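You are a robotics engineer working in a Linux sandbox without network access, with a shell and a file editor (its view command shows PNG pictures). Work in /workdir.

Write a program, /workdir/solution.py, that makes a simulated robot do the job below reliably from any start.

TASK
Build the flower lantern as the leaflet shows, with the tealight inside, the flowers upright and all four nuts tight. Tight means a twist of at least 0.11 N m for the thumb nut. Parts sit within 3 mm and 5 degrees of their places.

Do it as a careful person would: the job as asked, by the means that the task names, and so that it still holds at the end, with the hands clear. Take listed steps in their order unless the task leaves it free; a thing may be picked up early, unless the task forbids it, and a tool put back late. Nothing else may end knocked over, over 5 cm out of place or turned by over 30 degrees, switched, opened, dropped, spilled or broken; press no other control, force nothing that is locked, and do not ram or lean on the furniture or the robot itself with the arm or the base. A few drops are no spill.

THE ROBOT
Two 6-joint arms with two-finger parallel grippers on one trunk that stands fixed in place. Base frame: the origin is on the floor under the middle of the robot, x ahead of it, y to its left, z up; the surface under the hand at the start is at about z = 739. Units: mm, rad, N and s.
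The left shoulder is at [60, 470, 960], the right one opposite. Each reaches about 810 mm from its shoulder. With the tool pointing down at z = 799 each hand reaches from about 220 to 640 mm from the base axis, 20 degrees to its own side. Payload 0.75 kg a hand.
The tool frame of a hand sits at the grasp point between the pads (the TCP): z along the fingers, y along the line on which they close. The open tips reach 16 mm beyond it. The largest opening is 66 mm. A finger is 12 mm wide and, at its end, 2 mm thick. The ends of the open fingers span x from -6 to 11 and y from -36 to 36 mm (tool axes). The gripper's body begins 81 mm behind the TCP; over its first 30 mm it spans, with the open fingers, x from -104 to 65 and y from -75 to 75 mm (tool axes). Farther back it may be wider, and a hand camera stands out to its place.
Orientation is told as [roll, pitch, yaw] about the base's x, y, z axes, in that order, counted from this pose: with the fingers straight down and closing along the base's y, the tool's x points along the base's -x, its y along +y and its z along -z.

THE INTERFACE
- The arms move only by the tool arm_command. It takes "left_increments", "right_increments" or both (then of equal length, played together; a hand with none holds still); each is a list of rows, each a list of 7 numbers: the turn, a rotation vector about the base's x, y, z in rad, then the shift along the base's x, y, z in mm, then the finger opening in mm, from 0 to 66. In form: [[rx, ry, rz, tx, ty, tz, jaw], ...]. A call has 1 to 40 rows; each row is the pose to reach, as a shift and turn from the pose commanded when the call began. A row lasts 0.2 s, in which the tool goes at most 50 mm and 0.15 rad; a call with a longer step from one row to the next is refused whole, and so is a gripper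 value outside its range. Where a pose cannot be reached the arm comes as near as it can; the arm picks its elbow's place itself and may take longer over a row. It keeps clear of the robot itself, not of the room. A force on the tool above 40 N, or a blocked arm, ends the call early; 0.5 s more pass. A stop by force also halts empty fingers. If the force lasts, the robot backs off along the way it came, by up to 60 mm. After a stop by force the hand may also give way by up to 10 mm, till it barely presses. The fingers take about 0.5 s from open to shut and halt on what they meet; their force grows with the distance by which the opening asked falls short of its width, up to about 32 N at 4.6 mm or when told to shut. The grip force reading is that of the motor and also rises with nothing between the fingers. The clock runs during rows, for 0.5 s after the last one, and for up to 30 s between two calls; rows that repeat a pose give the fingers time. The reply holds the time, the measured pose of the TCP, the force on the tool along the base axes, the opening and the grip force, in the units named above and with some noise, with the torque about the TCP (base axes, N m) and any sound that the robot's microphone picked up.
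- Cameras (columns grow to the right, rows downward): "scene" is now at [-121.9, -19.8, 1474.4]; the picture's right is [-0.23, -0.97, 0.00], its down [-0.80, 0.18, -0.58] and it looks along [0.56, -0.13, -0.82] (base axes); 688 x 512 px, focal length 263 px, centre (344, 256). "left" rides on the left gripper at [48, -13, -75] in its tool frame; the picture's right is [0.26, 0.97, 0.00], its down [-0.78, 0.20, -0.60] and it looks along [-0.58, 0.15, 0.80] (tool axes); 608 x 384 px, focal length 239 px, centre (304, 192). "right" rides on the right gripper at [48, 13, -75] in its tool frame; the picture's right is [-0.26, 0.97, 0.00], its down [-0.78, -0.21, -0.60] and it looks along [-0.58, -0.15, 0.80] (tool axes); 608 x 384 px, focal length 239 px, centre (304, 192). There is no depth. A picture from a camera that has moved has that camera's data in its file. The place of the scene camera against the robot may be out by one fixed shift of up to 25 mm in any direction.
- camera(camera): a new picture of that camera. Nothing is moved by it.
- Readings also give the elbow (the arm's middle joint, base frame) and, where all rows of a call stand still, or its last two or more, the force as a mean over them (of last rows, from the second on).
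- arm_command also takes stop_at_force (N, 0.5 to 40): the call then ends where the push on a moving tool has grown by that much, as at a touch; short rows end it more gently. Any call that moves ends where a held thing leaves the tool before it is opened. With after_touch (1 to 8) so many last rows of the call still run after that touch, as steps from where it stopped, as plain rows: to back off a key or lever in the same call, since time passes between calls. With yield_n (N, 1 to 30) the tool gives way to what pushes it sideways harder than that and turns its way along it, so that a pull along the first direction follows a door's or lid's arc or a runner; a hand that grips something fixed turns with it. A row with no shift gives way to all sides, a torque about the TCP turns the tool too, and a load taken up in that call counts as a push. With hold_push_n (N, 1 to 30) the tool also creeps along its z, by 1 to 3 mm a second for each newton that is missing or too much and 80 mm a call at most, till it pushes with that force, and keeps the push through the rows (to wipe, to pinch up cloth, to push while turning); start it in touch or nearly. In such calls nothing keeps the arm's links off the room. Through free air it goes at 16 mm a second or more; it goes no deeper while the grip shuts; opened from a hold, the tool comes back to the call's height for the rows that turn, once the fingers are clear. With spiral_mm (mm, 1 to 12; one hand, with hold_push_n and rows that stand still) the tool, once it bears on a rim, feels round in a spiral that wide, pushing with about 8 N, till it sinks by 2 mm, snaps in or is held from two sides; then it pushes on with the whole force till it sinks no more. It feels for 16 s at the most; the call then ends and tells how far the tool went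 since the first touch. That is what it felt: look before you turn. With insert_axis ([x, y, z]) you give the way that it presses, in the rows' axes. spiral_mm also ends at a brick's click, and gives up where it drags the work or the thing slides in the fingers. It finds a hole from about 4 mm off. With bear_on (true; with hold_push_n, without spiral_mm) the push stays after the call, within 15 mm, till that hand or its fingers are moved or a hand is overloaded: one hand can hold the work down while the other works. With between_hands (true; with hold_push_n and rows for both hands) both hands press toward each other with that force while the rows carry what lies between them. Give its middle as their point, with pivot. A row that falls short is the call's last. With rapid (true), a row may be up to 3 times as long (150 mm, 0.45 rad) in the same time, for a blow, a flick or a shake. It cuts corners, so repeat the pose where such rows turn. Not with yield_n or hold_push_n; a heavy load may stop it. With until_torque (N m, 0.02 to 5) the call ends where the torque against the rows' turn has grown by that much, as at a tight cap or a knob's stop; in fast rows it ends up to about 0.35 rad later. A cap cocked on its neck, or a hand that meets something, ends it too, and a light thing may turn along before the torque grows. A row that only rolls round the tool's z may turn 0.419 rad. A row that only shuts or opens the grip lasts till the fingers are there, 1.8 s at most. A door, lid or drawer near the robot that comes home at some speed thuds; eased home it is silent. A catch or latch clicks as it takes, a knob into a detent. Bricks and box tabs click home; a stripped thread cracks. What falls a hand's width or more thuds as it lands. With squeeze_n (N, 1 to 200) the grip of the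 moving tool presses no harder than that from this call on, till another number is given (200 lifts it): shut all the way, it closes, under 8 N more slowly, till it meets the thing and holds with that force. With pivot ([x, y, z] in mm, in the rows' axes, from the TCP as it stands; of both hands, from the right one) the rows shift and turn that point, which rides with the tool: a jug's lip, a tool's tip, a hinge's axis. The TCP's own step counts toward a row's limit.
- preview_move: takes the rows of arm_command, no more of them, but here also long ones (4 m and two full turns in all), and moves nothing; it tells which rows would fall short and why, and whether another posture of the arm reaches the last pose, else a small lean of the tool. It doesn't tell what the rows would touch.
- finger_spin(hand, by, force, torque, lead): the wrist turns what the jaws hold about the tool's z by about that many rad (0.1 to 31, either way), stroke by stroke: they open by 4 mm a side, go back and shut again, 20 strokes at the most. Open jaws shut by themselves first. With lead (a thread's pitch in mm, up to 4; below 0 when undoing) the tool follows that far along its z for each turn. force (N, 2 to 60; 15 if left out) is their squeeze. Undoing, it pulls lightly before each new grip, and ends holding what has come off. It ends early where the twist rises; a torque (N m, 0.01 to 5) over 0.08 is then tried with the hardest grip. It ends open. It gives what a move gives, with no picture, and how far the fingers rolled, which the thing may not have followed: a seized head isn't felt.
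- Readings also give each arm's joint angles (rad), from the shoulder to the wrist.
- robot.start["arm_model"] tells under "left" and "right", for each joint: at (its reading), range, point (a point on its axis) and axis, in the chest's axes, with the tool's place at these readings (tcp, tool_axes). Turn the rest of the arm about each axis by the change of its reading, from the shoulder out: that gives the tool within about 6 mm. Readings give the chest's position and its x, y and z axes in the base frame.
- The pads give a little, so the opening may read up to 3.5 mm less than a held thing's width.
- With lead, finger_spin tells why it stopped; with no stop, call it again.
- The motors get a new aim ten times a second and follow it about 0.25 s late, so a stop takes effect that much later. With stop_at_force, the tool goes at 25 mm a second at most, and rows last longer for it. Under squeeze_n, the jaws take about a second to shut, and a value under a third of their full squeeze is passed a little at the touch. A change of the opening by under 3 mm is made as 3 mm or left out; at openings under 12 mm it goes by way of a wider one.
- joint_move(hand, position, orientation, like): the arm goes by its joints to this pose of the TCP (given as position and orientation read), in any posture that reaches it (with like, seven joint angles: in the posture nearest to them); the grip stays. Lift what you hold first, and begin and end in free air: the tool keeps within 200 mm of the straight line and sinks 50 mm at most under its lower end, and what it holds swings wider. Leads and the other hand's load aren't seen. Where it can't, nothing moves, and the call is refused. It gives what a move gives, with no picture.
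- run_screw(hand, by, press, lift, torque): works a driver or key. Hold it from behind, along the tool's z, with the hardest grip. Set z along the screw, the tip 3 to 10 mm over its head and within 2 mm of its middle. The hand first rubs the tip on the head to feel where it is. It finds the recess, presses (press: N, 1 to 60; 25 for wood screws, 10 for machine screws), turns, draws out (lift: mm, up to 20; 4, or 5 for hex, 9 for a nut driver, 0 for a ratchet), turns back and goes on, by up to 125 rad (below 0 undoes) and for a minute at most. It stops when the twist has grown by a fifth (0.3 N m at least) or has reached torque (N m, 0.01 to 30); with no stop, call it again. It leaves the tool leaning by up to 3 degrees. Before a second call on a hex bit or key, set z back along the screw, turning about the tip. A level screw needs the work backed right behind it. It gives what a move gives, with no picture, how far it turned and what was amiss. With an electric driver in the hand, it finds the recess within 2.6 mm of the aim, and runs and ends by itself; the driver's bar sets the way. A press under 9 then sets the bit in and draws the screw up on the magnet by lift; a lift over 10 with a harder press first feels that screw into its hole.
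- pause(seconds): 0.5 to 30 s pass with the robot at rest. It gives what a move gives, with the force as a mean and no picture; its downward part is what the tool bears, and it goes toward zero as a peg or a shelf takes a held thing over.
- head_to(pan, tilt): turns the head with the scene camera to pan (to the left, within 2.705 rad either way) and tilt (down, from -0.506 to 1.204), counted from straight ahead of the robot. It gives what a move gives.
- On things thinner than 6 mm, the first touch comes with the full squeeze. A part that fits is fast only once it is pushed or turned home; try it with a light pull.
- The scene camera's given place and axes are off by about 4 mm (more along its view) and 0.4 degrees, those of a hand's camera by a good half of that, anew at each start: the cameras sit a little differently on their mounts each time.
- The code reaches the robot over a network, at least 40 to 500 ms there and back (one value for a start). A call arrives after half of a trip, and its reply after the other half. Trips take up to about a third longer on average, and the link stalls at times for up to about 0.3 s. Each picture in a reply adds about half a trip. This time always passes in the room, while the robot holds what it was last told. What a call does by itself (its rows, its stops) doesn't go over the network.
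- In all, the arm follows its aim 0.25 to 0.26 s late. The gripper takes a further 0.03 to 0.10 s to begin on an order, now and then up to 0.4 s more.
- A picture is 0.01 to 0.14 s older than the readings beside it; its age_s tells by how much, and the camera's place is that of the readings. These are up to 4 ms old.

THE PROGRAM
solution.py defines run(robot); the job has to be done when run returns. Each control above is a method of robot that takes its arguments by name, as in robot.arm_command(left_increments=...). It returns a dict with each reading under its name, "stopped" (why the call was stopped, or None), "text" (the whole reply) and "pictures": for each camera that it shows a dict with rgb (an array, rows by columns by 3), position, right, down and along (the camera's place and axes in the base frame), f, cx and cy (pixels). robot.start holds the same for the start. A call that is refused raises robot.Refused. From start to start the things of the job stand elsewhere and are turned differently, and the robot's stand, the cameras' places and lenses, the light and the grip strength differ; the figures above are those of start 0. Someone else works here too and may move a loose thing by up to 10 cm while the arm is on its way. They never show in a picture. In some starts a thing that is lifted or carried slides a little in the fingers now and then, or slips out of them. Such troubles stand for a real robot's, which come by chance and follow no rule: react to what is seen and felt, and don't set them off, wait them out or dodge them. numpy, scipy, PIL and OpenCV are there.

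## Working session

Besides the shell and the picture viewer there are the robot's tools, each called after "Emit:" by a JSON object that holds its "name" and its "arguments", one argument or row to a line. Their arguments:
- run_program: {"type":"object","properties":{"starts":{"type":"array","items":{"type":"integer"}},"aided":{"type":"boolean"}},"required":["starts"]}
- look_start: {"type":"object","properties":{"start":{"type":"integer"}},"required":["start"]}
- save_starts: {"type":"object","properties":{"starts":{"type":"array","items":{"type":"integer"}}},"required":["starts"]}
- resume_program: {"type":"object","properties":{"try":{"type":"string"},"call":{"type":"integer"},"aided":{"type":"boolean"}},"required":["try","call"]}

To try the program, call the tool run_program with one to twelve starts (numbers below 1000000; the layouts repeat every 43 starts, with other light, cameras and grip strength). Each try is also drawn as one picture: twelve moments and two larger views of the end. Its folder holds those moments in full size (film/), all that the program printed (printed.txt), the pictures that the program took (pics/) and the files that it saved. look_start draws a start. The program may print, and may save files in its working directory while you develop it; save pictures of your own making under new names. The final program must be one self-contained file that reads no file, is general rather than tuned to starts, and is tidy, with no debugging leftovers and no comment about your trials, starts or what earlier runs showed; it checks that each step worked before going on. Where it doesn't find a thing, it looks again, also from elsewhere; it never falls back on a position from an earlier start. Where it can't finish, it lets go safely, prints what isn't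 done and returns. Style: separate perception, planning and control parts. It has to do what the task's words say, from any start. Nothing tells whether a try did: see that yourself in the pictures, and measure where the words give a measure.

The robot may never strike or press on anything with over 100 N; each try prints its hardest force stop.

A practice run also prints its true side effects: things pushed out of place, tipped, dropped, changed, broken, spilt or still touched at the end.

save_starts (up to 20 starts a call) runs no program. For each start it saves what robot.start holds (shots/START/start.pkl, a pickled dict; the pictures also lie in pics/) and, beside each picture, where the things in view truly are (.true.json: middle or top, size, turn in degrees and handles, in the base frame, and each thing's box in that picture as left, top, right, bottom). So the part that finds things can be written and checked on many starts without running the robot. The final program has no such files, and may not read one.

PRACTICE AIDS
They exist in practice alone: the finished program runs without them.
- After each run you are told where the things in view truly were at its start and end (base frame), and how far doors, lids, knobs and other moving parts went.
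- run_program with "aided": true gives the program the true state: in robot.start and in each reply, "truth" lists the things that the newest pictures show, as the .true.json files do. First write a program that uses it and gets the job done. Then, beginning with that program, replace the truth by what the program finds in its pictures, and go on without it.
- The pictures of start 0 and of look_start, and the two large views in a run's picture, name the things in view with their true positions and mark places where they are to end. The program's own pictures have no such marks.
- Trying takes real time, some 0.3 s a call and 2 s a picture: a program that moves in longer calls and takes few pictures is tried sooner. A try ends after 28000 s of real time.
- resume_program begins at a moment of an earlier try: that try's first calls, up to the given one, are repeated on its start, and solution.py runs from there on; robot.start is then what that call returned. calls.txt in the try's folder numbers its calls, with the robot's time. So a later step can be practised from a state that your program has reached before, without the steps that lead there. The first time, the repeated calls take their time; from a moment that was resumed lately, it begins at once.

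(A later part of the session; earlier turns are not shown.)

```bash
cd /workdir && wc -l dev/p*.py && ls runs | tail -15
```

```text
   199 dev/p1_basics.py
   203 dev/p2_shapes.py
   183 dev/p3_calib.py
   191 dev/p4_fit.py
   107 dev/p5_world.py
   235 dev/p5z_find.py
   467 dev/p6_plan.py
   174 dev/p7_arm.py
   490 dev/p8_skills.py
   194 dev/p9_task.py
    68 dev/plansim.py
  2511 total
034_start83
034_start89
034_start98
035_start13
035_start14
035_start17
035_start18
035_start19
035_start21
035_start22
035_start25
035_start26
035_start27
035_start30
035_start5
```

```bash
cd /workdir && cat dev/p8_skills.py
```

```text
# ======================================================================================
# Control: the hands' skills
# ======================================================================================

PARKED = {side: pose((260, 440 * sign, 1000), POINTING_DOWN) for side, sign in SIDES.items()}
# From where the left hand surveys the bench (x, y, z, roll, pitch, yaw); the right one mirrors it.
SURVEY = ((240, 370, 1000, 0.1, 0.3, 0.2), (330, 330, 1000, 0, 0.2, -0.2), (430, 340, 980, 0.1, -0.1, 0.6),
          (530, 300, 965, 0, -0.35, -0.3), (510, 210, 975, 0.15, -0.3, 0.5), (520, 150, 965, -0.35, -0.4, -0.9),
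          (430, 130, 990, -0.35, -0.1, -1.6), (400, 200, 950, 0.05, 0.15, -2.3), (290, 130, 1020, -0.25, 0.1, -1.2),
          (250, 130, 980, -0.1, 0.15, -0.3), (350, 150, 950, 0.2, -0.2, 0.5), (450, 140, 950, -0.15, -0.25, 0.0),
          (400, 300, 1010, 0, 0.1, 2.0))
# The aim is off by these shifts in turn, where a part doesn't go in at once.
SEARCH = np.vstack([np.zeros((2, 3)), 1.2 * ring_directions(4), 2.2 * ring_directions(6) @ rot_z(0.5), 3.2 * ring_directions(6)])
STROKE = 2.7          # the wrist rolls from minus to plus this angle
THREAD_START = 5.7    # how far over the roof a nut rests that is set on its rod
FREE_RUN = 35.5       # from there it turns at least this far before it meets the roof
NUT_OPENING = 27.0
GENTLE_SQUEEZE, FULL_SQUEEZE = 12.0, 200.0  # in N; the tealight's shell is thin
TIGHT = 0.19          # the twist, in N m, to which the nuts are tightened; the wrist's friction is part of it


class Hand:
    """An arm that takes, carries and puts the bench's parts."""

    def __init__(self, arm, planner):
        self.arm, self.side, self.planner, self.bench = arm, arm.side, planner, planner.bench
        self.part = self.grip = self.held = None  # what it holds, how, and at which pose in the tool's frame
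        self.goal = None                          # the pose, in the base's frame, at which that is to sit
        self.view = None

    # ---- moving and looking

    def load(self):
        return np.zeros((0, 3)) if self.part is None else apply(self.held, self.part.shape.skin[::7])

    def aloft(self, T):
        return self.planner.aloft(self.side, T, self.load())

    def travel(self, T):
        self.arm.follow(self.planner.way(self.side, self.arm.tool, T, self.load()))
        self.carry()

    def park(self):
        if np.linalg.norm(difference(self.arm.tool, PARKED[self.side])[:3]) > 40:
            self.travel(self.aloft(PARKED[self.side]))

    def carry(self):
        if self.part is not None:
            self.part.pose = self.arm.tool @ self.held

    def look(self):
        self.carry()
        self.view = self.arm.look()
        return self.view

    def survey(self, variant):
        """Views of this hand's half of the bench; each variant looks from somewhat elsewhere."""
        sign, views = SIDES[self.side], []
        if self.part is None:
            self.arm.jaw = FULL_OPENING
        for x, y, z, roll, pitch, yaw in SURVEY:
            place = np.array([x, y * sign, z]) + min(variant, 1) * rot_z(2.4 * variant) @ (35, 0, 0)
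            self.travel(self.aloft(pose(place, tool_axes(roll * sign, pitch, yaw * sign + 0.3 * np.sin(variant)))))
            views.append(self.look())
            if self.part is not None:
                self.view.free = self.view.uncovered(self.load())
        self.park()
        return views

    def locate(self, part, shift=3.0):
        """Corrects, by the last view, the pose of a part that stands on the bench."""
        if part is self.bench.base:
            return self.locate_lantern(shift)
        on_edge = -2 < self.bench.beyond_edge(part.pose[:3, 3]) < part.shape.radius
        flat = not on_edge and tilt_of(part.pose) < (0.1 if part.shape.turns else 0.5)
        lean = 0.003 if flat else 0.03 if part.shape.turns else 0.05
        spread = spread_of([shift, shift, 0.5 if flat else 0.9], [lean, lean, shift / max(part.shape.radius, 40)])
        if part.shape is PANE:
            fit = fit_racked(part.pose, shift, [self.view], self.bench.others(part))
        else:
            fit = fit_shape(part.shape, levelled(part.pose) if flat else part.pose, spread, [self.view], self.bench.others(part))
        log("   locate", part.shape.name, txt(fit.pose), mm(difference(fit.pose, part.pose)), "%.2f %d" % (fit.support, fit.seen))
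        debug(self.view, part.shape, fit.pose, self.bench.others(part), False, (), fit.support)
        if fit.seen > 60:
            if fit.support < (0.35 if np.linalg.norm((fit.pose - part.pose)[:3, 3]) < shift else 0.5):
                raise Trouble(f"the {part.shape.name} is not where it was")
            part.pose = fit.pose

    def locate_lantern(self, shift, pivot=None, swing=0.0):
        """Corrects the lantern's pose by the last view; it may have swung about a pivot."""
        bench = self.bench
        guesses = swung(bench.base.pose, bench.base.pose[:3, 3] if pivot is None else pivot, swing)
        fit = fit_lantern(guesses, spread_of([shift, shift, max(0.5, shift / 4)], [0.003, 0.003, shift / 80]), [self.view], bench)
        debug(self.view, BASE, fit.pose, bench.others(*bench.lantern()), False, bench.riders(), fit.support)
        if fit.seen > 60:
            if fit.support < 0.47:
                raise Trouble("the lantern is not where it was")
            bench.move_base(fit.pose)

    def squared(self, held):
        """A pose in the tool's frame without what the pads don't allow."""
        axes, shape = held[:3, :3], self.part.shape
        point = apply(held, self.grip.point) * [1, 0, 1]
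        axes = turn_between(axes[:, 2], unit(axes[:, 2] * [1, 0, 1])) @ axes
        if shape in (POST, PANE):
            axes = axes @ rot_z(-wrap(np.arctan2(axes[1, 0], axes[1, 1]), np.pi))
        return pose(point, axes) @ pose(-self.grip.point)

    def feel_held(self, pivoted=False):
        """Looks how the held part lies between the pads."""
        fit = fit_held(self.part.shape, self.squared(self.held), self.look(), pivoted)
        log("   held", mm(difference(fit.pose, self.held)), "%.2f %d" % (fit.support, fit.seen))
        debug(self.view, self.part.shape, fit.pose, (), True, (), fit.support)
        if fit.support < (0.22 if self.part.shape is NUT else 0.35) or not self.holds(self.grip.width):
            raise Trouble(f"the {self.part.shape.name} isn't seen between the fingers")
        self.held = fit.pose
        self.carry()

    # ---- taking and putting

    def holds(self, width):
        return -max(3.8, 0.15 * width) < self.arm.opening - width < 1.5 and self.arm.opening > 1.2

    def shut_on(self, shape, width):
        self.arm.set_jaw(0, squeeze_n=GENTLE_SQUEEZE if shape is TEALIGHT else FULL_SQUEEZE)
        log("   width", self.arm.opening)
        if not self.holds(width):
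            raise Trouble(f"the grip missed the {shape.name}")

    def grasp(self, part, grip, tool):
        """Looks at the part from near and shuts the fingers on it; returns where the tool was to be for that."""
        arm, in_part = self.arm, inverse(part.pose) @ tool
        arm.jaw = grip.opening
        self.travel(backed(tool, STAND_OFF))
        self.look()
        self.locate(part)
        tool = part.pose @ in_part
        arm.line(backed(tool, 22))
        arm.line(backed(tool, 5), 60)
        arm.settle(tool, across=1.0, along=1.0, angle=0.02, tries=6)
        log("   at grip", mm(arm.miss(tool, (0, 0, 0))))
        self.shut_on(part.shape, grip.width)
        return tool

    def take(self, part, grip):
        arm = self.arm
        tool = self.grasp(part, grip, self.planner.taking(self.side, part, grip, self.planner.obstacles(part))[1])
        self.part, self.grip = part, grip
        self.held = self.squared(inverse(arm.tool) @ tool @ grip.held)
        into = np.kron(np.eye(2), arm.tool[:3, :3].T)
        spread = into @ spread_of([1.5, 1.5, 0.5], [0.005, 0.005, 0.02]) @ into.T
        fit = fit_shape(part.shape, self.held, spread, [self.look()], self.bench.others(part), held=True)
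        log("   gripped", mm(difference(fit.pose, self.held)), "%.2f %d" % (fit.support, fit.seen))
        self.held, gripped = fit.pose, self.view
        arm.line(raised(arm.tool, LIFT), 60)
        self.feel_held()
        if part.shape is NUT:
            reversal = signs_of_reversal(gripped, gripped.tool @ fit.pose) + signs_of_reversal(self.view, part.pose)
            log("   reversal %.2f" % reversal)
            if reversal > 0:
                self.held = self.held @ pose(UP * NUT_HEIGHT, rot_y(np.pi))
                self.grip = min(GRIPS[NUT], key=lambda other: np.cos(other.tilt - grip.tilt))
                self.carry()

    def press(self, T, depth):
        """Goes down to depth below T, or bears on what is in the way; returns how far above T the tool then is."""
        self.arm.line(raised(T, -depth), 20, bearing=True)
        self.carry()
        return self.arm.tool[2, 3] - T[2, 3]

    def let_go(self):
        self.arm.relax()
        self.carry()
        self.arm.set_jaw(self.arm.opening + 1 + RELEASE)
        self.part = None
        self.arm.line(raised(self.arm.tool, STAND_OFF), 60)

    def ways_held(self):
        """The poses in the tool's frame to plan with: as the part is held and, if that is near enough, as it was to be."""
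        off = difference(*(held @ pose(self.grip.point) for held in (self.held, self.grip.held)))
        return [self.held, self.grip.held][:2 if np.linalg.norm(off[:3]) < 5 and np.linalg.norm(off[3:]) < 0.1 else 1]

    def placing(self, places, lift=LIFT):
        """The pose in which the held part is best let go on one of the places, or None."""
        for held in self.ways_held():
            tool = self.planner.putting(self.side, self.part.shape, places, held, self.grip.width, self.planner.obstacles(self.part), lift)[1]
            if tool is not None:
                return tool @ held

    def seating(self, seat):
        return self.placing([self.bench.seat_pose(self.part.shape, seat)], ENTRY[self.part.shape] + 12)

    def put(self, places):
        """Stands the held part on the best of the places."""
        part, place = self.part, self.placing(places)
        if place is None:
            raise Trouble(f"the {part.shape.name} can't be put down as it is held")
        tipped = tilt_of(place) > 0.1
        self.travel(raised(place @ inverse(self.held), LIFT + 5))
        self.feel_held()
        self.arm.line(raised(place @ inverse(self.held), 8), 60)
        left = self.press(place @ inverse(self.held), 4)
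        log("   put", "%.1f" % left, self.arm.force)
        if left > 4:
            raise Trouble(f"something is in the way of the {part.shape.name}")
        self.let_go()
        part.pose = at_rest(part, places[0][2, 3])
        self.look()
        self.locate(part, 5.0 if tipped else 2.0)

    def lay_down(self):
        """Lowers the held part, however it lies between the pads, on a roomy place and lets go."""
        places, crowding = self.planner.spots(self.part.shape, self.planner.obstacles(self.part))
        height = max(FINGERTIP, self.load()[:, 2].max())
        place = places[np.argmin(crowding + stretch_cost(self.planner.stretch(self.side, places + UP * (height + Kinematics.HAND + LIFT))))]
        self.travel(pose(place + UP * (height + LIFT), POINTING_DOWN))
        self.press(pose(place + UP * height, POINTING_DOWN), 4)
        self.let_go()

    def drag(self, grip, route):
        """Slides the lantern over the board, by each of the route's shifts in turn, watching how it swings."""
        arm, bench = self.arm, self.bench
        tool = self.grasp(bench.base, grip, bench.base.pose @ grip.tool)
        handle = apply(bench.base.pose, grip.point)
        in_tool, start, origin = apply(inverse(tool), handle), arm.tool, bench.base.pose[:3, 3]
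        bench.move_base(shifted(bench.base.pose, (apply(start, in_tool) - handle) * [1, 1, 0]))
        for shift in route[1:]:
            step = (origin + shift - bench.base.pose[:3, 3]) * [1, 1, 0]
            goal = shifted(arm.tool, apply(trailing(bench.base.pose, grip, step), grip.point) - apply(bench.base.pose, grip.point))
            goal = pose([*goal[:2, 3], start[2, 3] - 1], start[:3, :3])
            if self.planner.stretch(self.side, wrists(goal)) > WRIST_REACH + 5:
                break
            arm.line(goal, 60, bearing=True)
            T, handle = trailing(bench.base.pose, grip, step), apply(arm.tool, in_tool)
            bench.move_base(shifted(T, (handle - apply(T, grip.point)) * [1, 1, 0]))
            log("   drag", mm(arm.miss(goal, (0, 0, 0))), arm.force, arm.opening)
            if grip.width == ROD_WIDTH:
                self.look()
                self.locate_lantern(3.0, handle, 0.4)
        self.press(pose([*arm.tool[:2, 3], start[2, 3]], arm.tool[:3, :3]), 3)
        self.let_go()
        self.look()
        self.locate_lantern(5.0, handle, 0.4)

    def withdraw(self):
        """Gets clear after some trouble, with the part only if that is still held."""
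        arm = self.arm
        arm.relax()
        if self.part is not None and not self.holds(self.grip.width):
            self.part = None
        if self.part is None and arm.jaw == 0:
            arm.set_jaw(arm.opening + 1 + RELEASE)
        arm.line(self.aloft(arm.tool), 60)
        self.park()

    # ---- building

    def aim(self, height):
        """The tool's pose with the held part at a height over its seat."""
        base = self.bench.base.pose
        return pose(apply(base, self.goal[:3, 3] + UP * height), rot_z(yaw_of(base)) @ self.goal[:3, :3]) @ inverse(self.held)

    def viewpoint(self, near):
        """A pose level with near from which the camera shows the lantern well."""
        group, best = self.bench.lantern(), (-np.inf, near)
        for shift in np.vstack([np.zeros(3), *(radius * ring_directions(8) for radius in (45, 90, 135))]):
            T = shifted(near, shift)
            if 800 - 3 * np.linalg.norm(shift) > best[0] and self.planner.stretch(self.side, wrists(T)) < WRIST_REACH:
                others = [*self.bench.others(*group, self.part), Part(self.part.shape, T @ self.held)]
                length = np.minimum(group_edges(group, np.eye(4), self.view.moved_to(T), others, False)[4], 3).sum()
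                best = max(best, (min(length, 800) - 3 * np.linalg.norm(shift), T), key=lambda pair: pair[0])
        return best[1]

    def bring(self, seat):
        """Brings the held part near a seat and finds how the two lie."""
        bench, shape = self.bench, self.part.shape
        if shape is NUT:
            self.held = pose(self.held[:3, 3], self.grip.held[:3, :3])
        place = self.seating(seat)
        if place is None:
            raise Trouble(f"the {shape.name} can't be built in as it is held")
        axes = (inverse(bench.base.pose) @ place)[:3, :3]
        self.goal = pose(SEATS[shape][seat][:3, 3], axes)
        if shape is NUT:
            self.goal[:3, :3] = rot_z(self.arm.postures([place @ inverse(self.held)])[0][5] + STROKE) @ axes
        self.travel(self.viewpoint(self.aloft(self.aim(ENTRY[shape] + 12))))
        self.feel_held()
        self.locate_lantern(4.0)

    def hover(self, entry, offset, pivoted):
        """Sets the held part just over the height at which something guides it to its seat; returns the
        tool's pose at the touch."""
        arm, guided = self.arm, entry < ENTRY[self.part.shape]
        arm.line(self.aim(entry + 6), 25, guided)
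        self.feel_held(pivoted)
        self.locate_lantern(1.5)
        over = shifted(self.aim(entry + 3), offset)
        arm.line(over, 20, guided)
        arm.settle(over, self.held[:3, 3], across=0.7, tries=3, bearing=guided)
        log("   above", mm(arm.miss(over, self.held[:3, 3])), arm.force, arm.bias * 1e3)
        return raised(over, -3)

    def went_straight(self, entry):
        """Whether the held part is seen to be in its guides, and not just to have turned or slid between the pads."""
        before = self.held
        self.feel_held(True)
        turn = np.linalg.norm(difference(self.held, before)[3:])
        log("   straight %.3f %.1f" % (turn, self.arm.tool[2, 3] - self.aim(entry)[2, 3]))
        return turn < 0.045 and self.arm.tool[2, 3] < self.aim(entry)[2, 3] - 2.5

    def feed(self, entry, offsets):
        """Sets the held part into what guides it from a height over its seat on, searching if it lands on the rim."""
        for k, offset in enumerate(offsets):
            left = self.press(self.hover(entry, offset, k > 0), 7)
            log("   in %.1f" % left, self.arm.force)
            if left < -3.7 and (self.arm.force[2] < 9 or entry < 10) and (self.part.shape is not PANE or self.went_straight(entry)):
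                return
            self.arm.line(self.aim(entry + 11), 30, bearing=True)
        raise Trouble(f"the {self.part.shape.name} doesn't go in")

    def lower(self):
        """Leads the held part down to its seat."""
        arm, shape = self.arm, self.part.shape
        if ENTRY[shape] > 30:
            if any(self.press(self.aim(ENTRY[shape] - depth), 0) > 5 for depth in (17, 29)):
                raise Trouble(f"the {shape.name} jams")
            arm.line(self.aim(18), 45, bearing=True)
            log("   down", mm(arm.miss(self.aim(18), self.held[:3, 3])), arm.force)
        if shape is POST:
            self.feed(BASE_TOP - POCKET_FLOOR, 0.6 * SEARCH[:12])
        for depth in (4, 6, 8):
            left = self.press(self.aim(0), depth)
            log("   seat %.1f" % left, arm.force)
            if left < (2.0 if depth < 8 else 3.6):
                return
            arm.line(raised(arm.tool, 6), 30, bearing=True)
        raise Trouble(f"the {shape.name} doesn't go home")

    def build(self, seat):
        """Builds in the held part."""
        part, bench = self.part, self.bench
        self.bring(seat)
        if part.shape is NUT:
            return self.screw_on(seat)
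        self.travel(self.aim(ENTRY[part.shape] + 16))
        self.feed(ENTRY[part.shape], SEARCH)
        self.lower()
        self.let_go()
        part.seat, part.pose = seat, bench.seat_pose(part.shape, seat)
        try:
            self.look()
            self.locate_lantern(2.0)
            seen = look_at_seat(part.shape, seat, [self.view], bench, bench.others(part), 0.4, 9.0)
            if seen is None or seen.seat is None:
                raise Trouble(f"the {part.shape.name} doesn't sit in its place")
        except Trouble:
            part.seat = None
            raise

    # ---- the nuts

    def sight_rod(self, seat):
        """Corrects the lantern's place by a rod's tip, seen from two sides past the held nut: the roof has play."""
        bench = self.bench
        self.travel(self.planner.drawn_in(self.side, self.aim(ENTRY[NUT] + 35)))
        views = [self.look()]
        self.arm.roll(np.pi)
        self.goal[:3, :3] = rot_z(np.pi) @ self.goal[:3, :3]
        views.append(self.look())
        for view in views:
            view.free = view.uncovered(self.load(), margin=2)
        self.locate_lantern(1.5)
        tip = bench.base.pose @ pose(ROD_PLACES[seat] + UP * (ROD_TOP - ROD_TIP.height))
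        fit = fit_shape(ROD_TIP, tip, spread_of(1.3, 1e-4), views)
        log("   tip", mm(difference(fit.pose, tip))[:3], "%.2f %d" % (fit.support, fit.seen), *[(fit_shape(ROD_TIP, tip, spread_of([1.3, 1.3, 0.01], 1e-4), [v]).pose - tip)[:2, 3] for v in views])
        debug(self.view, ROD_TIP, fit.pose, (), False, (), fit.support)
        if fit.support < 0.35:
            raise Trouble("the rod's tip isn't seen")
        bench.move_base(shifted(bench.base.pose, (fit.pose - tip)[:3, 3] * [1, 1, 0]))

    def screw_on(self, seat):
        """Lets the held nut slip onto its rod from just above, and screws it down. If it were held
        fast as the thread takes it, the jolt could throw a post out of its pocket."""
        arm, nut = self.arm, self.part
        self.sight_rod(seat)
        arm.line(self.aim(ENTRY[NUT] + 10), 50)
        self.feel_held()
        self.held = pose(self.held[:3, 3], self.grip.held[:3, :3])
        over = self.aim(ENTRY[NUT] + 4.5)
        arm.line(raised(over, 0.5), 20)
        arm.settle(over, self.held[:3, 3], across=0.5, tries=8)
        log("   above", mm(arm.miss(over, self.held[:3, 3])), arm.force, self.held[:3, 3])
        if np.hypot(*arm.miss(over, self.held[:3, 3])[:2]) > 1.2:
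            raise Trouble("the nut can't be lined up with its rod")
        self.part, nut.seat, nut.pose = None, seat, raised(self.bench.seat_pose(NUT, seat), THREAD_START)
        self.screw_down(nut, 0.0)

    def over_nut(self, nut, axes):
        """The tool's pose to turn a nut, with the fingertips clear of the roof."""
        plate = self.bench.seat_pose(NUT, nut.seat)[2, 3]
        return pose([*nut.pose[:2, 3], max(plate + 4.5, nut.pose[2, 3] + 2) + FINGERTIP], axes)

    def return_to(self, nut):
        """Brings the open fingers round a nut that is on its rod."""
        grip = BUILDING_GRIPS[NUT][0]
        tool = self.planner.building(self.side, NUT, nut.seat, grip.held, grip.width, self.planner.obstacles(nut))[1]
        axes = rot_z(self.arm.postures([tool])[0][5] - STROKE) @ tool[:3, :3]
        self.arm.jaw = NUT_OPENING + 4
        self.travel(raised(self.over_nut(nut, axes), 25))
        self.look()
        self.locate_lantern(3.0)
        self.arm.line(raised(self.over_nut(nut, axes), 14), 30)
        self.arm.settle(raised(self.over_nut(nut, axes), 10), across=1.0)
        self.arm.line(raised(self.over_nut(nut, axes), 2), 30)

    def regrip(self, nut):
        """Opens, rolls back and shuts on the nut again; returns its gap over the roof."""
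        arm, bench = self.arm, self.bench
        arm.set_jaw(NUT_OPENING)
        low = bench.seat_pose(NUT, nut.seat)[2, 3] + 3 + FINGERTIP - arm.tool[2, 3]
        if low > 0:
            arm.line(raised(arm.tool, low + 2), 20)
            log("   lifted %.1f" % low, arm.tool[2, 3])
        views = [self.look()]
        arm.roll(-STROKE - arm.joints[5])
        fit = fit_shape(NUT, nut.pose, spread_of([1.5, 1.5, 1], [0.002, 0.002, 1e-4]), [*views, self.look()], bench.others(nut))
        gap = fit.pose[2, 3] - bench.seat_pose(NUT, nut.seat)[2, 3]
        log("   nut gap %.2f" % gap, mm(difference(fit.pose, nut.pose))[:3], "%.2f" % fit.support, apply(inverse(arm.tool), fit.pose[:3, 3]))
        debug(self.view, NUT, fit.pose, (), False, (), fit.support)
        if fit.support < 0.4:
            raise Trouble("the nut isn't seen on its rod")
        bench.move_base(shifted(bench.base.pose, (fit.pose - nut.pose)[:3, 3] * [1, 1, 0]))
        nut.pose = levelled(fit.pose)
        tool = self.over_nut(nut, rot_z(yaw_of(arm.tool @ pose(axes=POINTING_DOWN))) @ POINTING_DOWN)
        miss = arm.miss(tool, (0, 0, 12))
        if np.hypot(*miss[:2]) > 1.5 or abs(miss[2]) > 1.5 or np.hypot(*miss[3:5]) > 0.025:
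            arm.settle(tool, (0, 0, 12), across=1.0, along=1.2, angle=0.016)
            log("   settled", mm(miss), mm(arm.miss(tool, (0, 0, 12))))
        self.shut_on(NUT, 2 * NUT_RADIUS)
        return gap

    def stroke(self, free):
        """Turns the gripped nut, briskly by as much as it is known to run free and then step by step,
        till it resists or the wrist's stroke ends; tells whether it resists."""
        arm = self.arm
        if free > 0.3 and arm.roll(min(free, STROKE - arm.joints[5]), until_torque=0.12):
            return True
        while arm.joints[5] < STROKE - 0.1:
            arm.roll(0.15)
            log("   step q6 %.2f" % arm.joints[5], "%.2f" % arm.twist, arm.force)
            if arm.twist > 0.095:
                return True
        return False

    def tighten(self):
        """Twists the gripped nut, pressing on it so that the lantern doesn't turn along; tells whether it is tight."""
        arm, twists = self.arm, [0.0]
        for k in range(14):
            arm.roll(0.025, sink=0.7 * (k < 8))
            twists.append(arm.twist)
            log("   more q6 %.2f" % arm.joints[5], "%.2f" % arm.twist, arm.force)
            if min(twists[-2:]) > TIGHT or (k > 2 and max(twists[-3:]) < 0.07) or arm.joints[5] > STROKE + 0.25:
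                break
        return min(twists[-2:]) > TIGHT or np.median(twists[-5:]) > 0.8 * TIGHT

    def screw_down(self, nut, turned=None):
        """Screws down a nut round which the fingers are, and which has been turned by that much, if that is known."""
        arm, resisted = self.arm, False
        for _ in range(14):
            gap = self.regrip(nut)
            if turned == 0:
                self.press(arm.tool, 3)
            begin = arm.joints[5]
            free = 0.0 if resisted else 2 * STROKE * (gap > 1.8) if turned is None else FREE_RUN - turned
            resisted = self.stroke(free)
            nut.tight = resisted and self.tighten()
            if turned is not None:
                turned += arm.joints[5] - begin
            log("   turned", turned, arm.twist, arm.force, nut.tight)
            if nut.tight:
                break
            arm.relax()
            nut.pose = raised(nut.pose, -0.6)
        self.let_go()
        self.look()
        self.locate_lantern(4.0, nut.pose[:3, 3], 0.75)
        if not nut.tight:
            raise Trouble("the nut doesn't get tight")
```

```bash
cd /workdir && cat dev/p9_task.py && cat dev/p7_arm.py
```

```text
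# ======================================================================================
# The job
# ======================================================================================

MOST_STEPS, MOST_TROUBLES, MOST_TROUBLES_IN_A_ROW, MOST_DRAGS_IN_A_ROW = 90, 12, 4, 5


class Builder:
    """Does, step by step, what the state of the bench calls for."""

    def __init__(self, robot):
        arms = {side: Arm(robot, side) for side in SIDES}
        self.bench = Bench()
        self.planner = Planner(self.bench, {side: arm.kinematics for side, arm in arms.items()})
        self.hands = {side: Hand(arm, self.planner) for side, arm in arms.items()}
        self.surveys = self.drags = 0  # the drags since a part was last built in
        self.early_views = []  # kept until the arms are calibrated
        self.calibrated = self.started = False

    def hand(self, side):
        """The hand of that side, with the other one out of its way."""
        for hand in self.hands.values():
            if hand.side != side:
                hand.park()
        return self.hands[side]

    def calibrate(self, views):
        """Finds the cameras' colour casts, the arms' errors and the board, by which the frame is levelled."""
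        for side, hand in self.hands.items():
            own = [view for view in views if view.side == side]
            hand.arm.balance = white_balance(own)
            for view in own:
                view.balance = hand.arm.balance
        calibrate(views, [view.free for view in views])
        board = find_board(views)
        self.bench.board = levelled(board)
        for hand in self.hands.values():
            hand.arm.kinematics.stand = self.bench.board @ inverse(board)
        for view in views:
            view.locate()
        self.calibrated = True

    def look_round(self):
        """Surveys the bench with both hands, and again from elsewhere while a part is missing."""
        for hand in self.hands.values():
            hand.withdraw()
        views = []
        for _ in range(2):
            views += [view for side in SIDES for view in self.hand(side).survey(self.surveys)]
            self.surveys += 1
            if not self.calibrated:
                self.early_views += views
                self.calibrate(self.early_views)
                self.early_views = []
            take_stock(views, self.bench, [hand.part for hand in self.hands.values() if hand.part], not self.started)
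            if not any(self.bench.missing(shape) for shape in SEATS):
                break

    def shift(self, sites, parts, users=None):
        """Shifts one of the parts, or else a neighbour that keeps the hands from it; tells whether it could."""
        plans = [sites.shifting(part, users) for part in parts]
        if all(plan[0] == np.inf for plan in plans):
            plans += [sites.shifting(other, keep_clear=[part]) for part in parts for other in self.planner.hindering(part)]
        cost, part, side, grip, place = min(plans, key=lambda plan: plan[0])
        if cost == np.inf:
            return False
        log("SHIFT", part.shape.name, txt(part.pose), "->", txt(place), side, "%.0f" % np.degrees(grip.tilt), "%.1f" % cost)
        hand = self.hand(side)
        hand.take(part, grip)
        if hand.placing([place]) is not None:
            hand.put([place])
        return True

    def set_down(self, hand):
        """Stands what a hand holds on a free place, a pane in a rack."""
        part, bench = hand.part, self.bench
        if part.shape is PANE:
            places = [rack.pose for rack in bench.racks if all(np.linalg.norm(pane.middle - rack.middle) > 50 for pane in bench.loose(PANE))]
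        else:
            holds = [(0, hand.side, held, hand.grip.width) for held in hand.ways_held()]
            places = [self.planner.setting_down(part, holds, [(hand.side, grip) for grip in BUILDING_GRIPS[part.shape][::2]])[2]]
        if not places or places[0] is None:
            raise Trouble(f"no place was found for the {part.shape.name}")
        self.hand(hand.side).put(places)

    def go_on_with(self, hand):
        """Builds in, or else sets down, what a hand holds after some trouble."""
        shape = hand.part.shape
        if shape is self.bench.due() and hand.grip in BUILDING_GRIPS[shape] and (shape is PANE or not hand.part.retried):
            hand.part.retried = True
            for seat in self.bench.open_seats(shape):
                if hand.seating(seat) is not None:
                    return self.hand(hand.side).build(seat)
        self.set_down(hand)

    def retighten(self, nut):
        grip, obstacles = BUILDING_GRIPS[NUT][0], self.planner.obstacles(nut)
        cost, side = min((self.planner.building(side, NUT, nut.seat, grip.held, grip.width, obstacles)[0], side) for side in SIDES)
        if cost == np.inf:
            raise Trouble("a nut on its rod is out of reach")
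        self.hand(side).return_to(nut)
        self.hands[side].screw_down(nut)

    def move_lantern(self, sites):
        """Clears the lantern's route of one part or, if it is clear, drags the lantern."""
        blockers = sites.blockers()
        if blockers:
            sizes = sorted({part.shape.radius for part in blockers}, reverse=True)
            if not any(self.shift(sites, [part for part in blockers if part.shape.radius == size]) for size in sizes):
                raise Trouble(f"the {blockers[0].shape.name} can't be cleared out of the lantern's way")
            return
        if self.drags >= MOST_DRAGS_IN_A_ROW:
            raise Trouble(f"no place for the lantern lets the hands build in the {self.bench.due().name}")
        self.drags += 1
        side, grip, route = self.planner.dragging(sites.shifts[sites.next_route])
        log("DRAG", txt(self.bench.base.pose), route[-1], len(route), "of", len(sites.next_route), side, grip.point, "%.0f" % np.degrees(grip.tilt))
        self.hand(side).drag(grip, route)

    def step(self):
        bench, planner, shape = self.bench, self.planner, self.bench.due()
        for hand in self.hands.values():
            if hand.part is not None:
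                return self.go_on_with(hand)
        for nut in bench.built(NUT):
            if not nut.tight:
                return self.retighten(nut)
        if shape is None:
            return
        if not bench.loose(shape):
            raise Trouble(f"no {shape.name} was found")
        self.started = True
        sites = Sites(planner)
        if sites.hopeless():
            raise Trouble(f"the {shape.name}'s seat is out of the hands' reach")
        if len(sites.next_route) > 1:
            return self.move_lantern(sites)
        options = planner.building_options(shape)
        for seat, ways in options.items():
            plan = planner.direct(bench.loose(shape), ways)
            if plan is not None:
                part, side, grip = plan
                log("BUILD", shape.name, txt(part.pose), "seat", seat, side, "%.0f" % np.degrees(grip.tilt))
                self.hand(side).take(part, grip)
                self.drags = 0
                return self.hands[side].build(seat) if self.hands[side].grip is grip else None
        users = [way[1:] for way in next(iter(options.values()))[:6]]
        if users and shape is not PANE and self.shift(sites, bench.loose(shape), users):
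            return
        sites = Sites(planner, stay=False)
        if len(sites.next_route) == 1:
            raise Trouble(f"no way was found to build in the {shape.name}")
        self.move_lantern(sites)

    def undone(self):
        left = [f"{len(self.bench.open_seats(shape))} x {shape.name} not built in" for shape in SEATS if self.bench.open_seats(shape)]
        return left + ["a nut not tight" for nut in self.bench.built(NUT) if not nut.tight]

    def work(self, setbacks):
        """Builds until all is done or there has been too much trouble, that is, one of the setbacks."""
        troubles, in_a_row, unsure = 0, 0, True
        for hand in self.hands.values():
            hand.arm.take_charge()
        for _ in range(MOST_STEPS):
            if not self.undone() or troubles >= MOST_TROUBLES or in_a_row >= MOST_TROUBLES_IN_A_ROW:
                break
            try:
                if unsure:
                    self.look_round()
                self.step()
                in_a_row, unsure = 0, False
            except setbacks as trouble:
                print(f"Trouble: {trouble}.")
                log_trouble()
                troubles, in_a_row, unsure = troubles + 1, in_a_row + 1, True

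    def finish(self, setbacks):
        """Sets down whatever is still held and takes the hands away."""
        for hand, way in itertools.product(self.hands.values(), (self.set_down, Hand.lay_down)):
            try:
                hand.withdraw()
                if hand.part is not None:
                    way(hand)
                    hand.park()
            except setbacks as trouble:
                print(f"Trouble: {trouble}.")


def run(robot):
    builder, setbacks = Builder(robot), (Trouble, robot.Refused)
    builder.work(setbacks)
    builder.finish(setbacks)
    print("Not done: " + ", ".join(builder.undone()) + "." if builder.undone() else "The lantern is built.")


# ======================================================================================
# Control: one arm
# ======================================================================================

class Arm:
    """Moves a tool to true poses, making up for the sag and the friction of the arm's joints."""

    # A joint rests at its command plus its sag, give or take its friction; both grow with the weight's lever.
    SAG = np.array([0, 15.5, 7.4, 45, 22, 0]) / 1000
    FRICTION = np.array([2.6, 6.2, 6.1, 1.4, 2.9, 3.7]) / 1000
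    LOAD_FRICTION = np.array([0, 8.6, 0.8, 3, 3.8, 0]) / 1000

    def __init__(self, robot, side):
        self.robot, self.side = robot, side
        mount = inverse(self.read_pose(robot.start)) @ camera_pose(robot.start["pictures"][side])
        self.kinematics = Kinematics((60, 470 * SIDES[side], 960), mount)
        self.bias = np.zeros(6)    # what the commands need besides, learnt on the way
        self.balance = np.ones(3)  # the camera's white balance
        self.jaw = FULL_OPENING
        self.read(robot.start)
        self.order = self.read_pose(robot.start)  # the commanded pose

    def read_pose(self, reply):
        return pose(reply[self.side + "_position"], tool_axes(*reply[self.side + "_orientation"]))

    def read(self, reply):
        self.joints = self.kinematics.solve(self.read_pose(reply))
        self.angles = list(reply[self.side + "_joint angles"])
        self.opening = reply[self.side + "_grip_width"]
        self.force = np.array(reply[self.side + "_ft_force"])
        self.twist = -self.read_pose(reply)[:3, 2] @ reply[self.side + "_torque"]

    @property
    def tool(self):
        return self.kinematics.true_tool(self.joints)

    @property
    def command(self):
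        return self.kinematics.solve(self.order)

    def look(self):
        view = View(self.robot.camera(camera=self.side)["pictures"][self.side], self.side, self.kinematics, self.opening)
        view.balance = self.balance
        return view

    def band(self, q):
        """The middle and the half width of the commands under which the joints rest at q."""
        levers = self.kinematics.weight_arms(q + self.kinematics.errors[:6])
        return q - self.SAG * levers + self.bias, self.FRICTION + self.LOAD_FRICTION * abs(levers)

    def strain(self):
        """Where each command stands in its band: beyond -1 and 1 the joint pushes against something."""
        middle, half = self.band(self.joints)
        return (self.command - middle) / half

    def take_charge(self):
        """Commands the arm to stay where it is, so that the commanded pose is known exactly."""
        self.order = self.kinematics.forward(self.band(self.joints)[0])
        position, orientation = self.order[:3, 3], Rotation.from_matrix(self.order[:3, :3] @ POINTING_DOWN).as_euler("xyz")
        try:
            self.read(self.robot.joint_move(hand=self.side, position=position.tolist(), orientation=orientation.tolist(), like=self.angles))
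        except self.robot.Refused as refusal:
            print(f"The {self.side} arm keeps its command: {refusal}")

    def postures(self, poses):
        postures = [self.kinematics.reading_for(T) for T in poses]
        if any(q is None for q in postures):
            raise Trouble(f"a pose is out of the {self.side} arm's reach")
        return postures

    def commands(self, postures, speed):
        """Commanded joint angles, row by row, that lead the joints through the postures."""
        stations, strain = [self.taut(postures[0] - self.joints)], self.strain().clip(-1, 1)
        for before, q in zip([self.joints, *postures], postures):
            strain = np.where(abs(q - before) > 4e-4, np.sign(q - before), strain)
            middle, half = self.band(q)
            stations.append(middle + strain * half)
        fine = np.vstack([stations[0], *(np.linspace(a, b, 2 + int(abs(b - a).max() / 0.05))[1:]
                                         for a, b in zip(stations, stations[1:]))])
        tools = [self.kinematics.forward(q) for q in fine]
        steps = np.array([difference(b, a) for a, b in zip(tools, tools[1:])])
        cost = np.maximum(np.linalg.norm(steps[:, :3], axis=1) / (0.2 * speed), np.linalg.norm(steps[:, 3:], axis=1) / 0.135)
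        reached = np.r_[0, np.cumsum(cost + 1e-9)]
        marks = np.linspace(0, reached[-1], int(reached[-1]) + 2)
        if len(marks) > 2:
            marks = np.insert(marks, -1, 0.25 * marks[-2] + 0.75 * marks[-1])
        rows = np.array([np.interp(marks[1:], reached, column) for column in fine.T]).T
        return np.vstack([self.ramp(stations[0]), rows]) if abs(stations[0] - self.command).max() > 0.003 else rows

    def taut(self, step):
        """The command at which no joint has moved yet, but all are about to make their step."""
        middle, half = self.band(self.joints)
        slack = (abs(step) > 4e-4) & (np.sign(step) * self.strain() < 0.8)
        return np.where(slack, middle + 0.8 * np.sign(step) * half, self.command)

    def ramp(self, command):
        """Commanded joint angles, row by row, that lead straight to a command."""
        return np.linspace(self.command, command, 2 + int(abs(command - self.command).max() / 0.04))[1:]

    def play(self, poses, **options):
        """Commands the poses, one a row, in one call; tells why it was stopped, if it was."""
        steps = [difference(T, self.order) for T in poses]
        for before, step in zip(steps, steps[1:]):
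            if before[3:] @ step[3:] < -1:  # past half a turn
                step[3:] -= 2 * np.pi * unit(step[3:])
        rows = [[*map(float, step[3:]), *map(float, step[:3]), float(self.jaw)] for step in steps]
        reply = self.robot.arm_command(**{self.side + "_increments": rows}, **options)
        self.read(reply)
        self.order = poses[-1]
        stopped = "out of reach" if "out of reach" in reply["text"] else reply["stopped"]
        if stopped:
            self.take_charge()
        return stopped

    def send(self, commands, bearing=False):
        """Plays commanded joint angles; bearing tells that the tool may press on something at their end."""
        before, passed = self.joints, np.vstack([self.command, commands])
        for first in range(0, len(commands), 38):
            stopped = self.play([self.kinematics.forward(q) for q in commands[first:first + 38]])
            if stopped:
                raise Trouble(f"the {self.side} arm was stopped: {stopped}")
        if not bearing:
            went, last, strain = self.joints - before, passed[-1] - passed[max(len(passed) - 3, 0)], self.strain()
            expected = np.where((abs(went) > 0.004) & (went * last > 0), np.sign(went), strain.clip(-1, 1))
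            self.bias += 0.3 * ((strain - expected) * self.band(self.joints)[1]).clip(-0.01, 0.01)

    def relax(self):
        """Takes back what the commands lie beyond the thing that the tool bears on."""
        middle, half = self.band(self.joints)
        self.play([self.kinematics.forward(q) for q in self.ramp(middle + 0.5 * half * self.strain().clip(-1, 1))])

    def roll(self, angle, pace=0.4, sink=0.0, **options):
        """Turns the wrist alone, by pace a row, while the command sinks by sink."""
        shares = np.linspace(0, 1, 2 + int(abs(angle) / pace))[1:]
        return self.play([raised(self.order @ pose(axes=rot_z(share * angle)), -share * sink) for share in shares], **options)

    def set_jaw(self, opening, **options):
        self.jaw = float(np.clip(opening, 0, FULL_OPENING))
        self.roll(0, **options)

    def follow(self, poses, speed=200, bearing=False):
        self.send(self.commands(self.postures(poses), speed), bearing)

    def line(self, T, speed=100, bearing=False):
        self.follow(between(self.tool, T), speed, bearing)

    def miss(self, T, point):
        """By what shift of the point (given in the tool's frame) and what turn the tool misses T."""
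        return difference(T @ pose(point), self.tool @ pose(point))

    def settle(self, T, point=(0, 0, 0), across=0.5, along=1.5, angle=0.012, tries=4, bearing=False):
        """Nudges the joints until the point lies within across (level) and along (in height) of its place."""
        allowed = np.array([across, across, along, angle, angle, angle])
        for k in range(tries):
            miss = self.miss(T, point)
            if np.hypot(*miss[:2]) < across and (abs(miss) < allowed).all() or (miss[2] < -1 and self.force[2] > 9):
                break
            self.nudge(miss * (1 if k < 2 else 0.6), point, allowed, bearing)

    def nudge(self, miss, point, allowed, bearing):
        """One small step, preferring joints that need not turn back."""
        q = self.joints + self.kinematics.deviation(self.joints)
        slopes = self.kinematics.jacobian(q, apply(self.kinematics.forward(q), point)) / allowed[:, None]
        half, strain, best = self.band(self.joints)[1], self.strain().clip(-1, 1), (np.inf, None)
        for used in np.array(list(itertools.product((True, False), repeat=6))[:-1]):
            step, part = np.zeros(6), slopes[:, used]
            step[used] = np.linalg.solve(part.T @ part + np.eye(used.sum()) / 0.1 ** 2, part.T @ (miss / allowed))
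            scatter = (0.2 * half.clip(max=0.006) + 0.12 * half * abs(np.sign(step) - strain)) * used * np.linalg.norm(slopes, axis=0)
            best = min(best, (((slopes @ step - miss / allowed) ** 2).sum() + scatter @ scatter, step), key=lambda pair: pair[0])
        step = best[1]
        change = step + half * np.where(step != 0, np.sign(step) - strain, 0)
        self.send(self.ramp(self.command + change), bearing)
```

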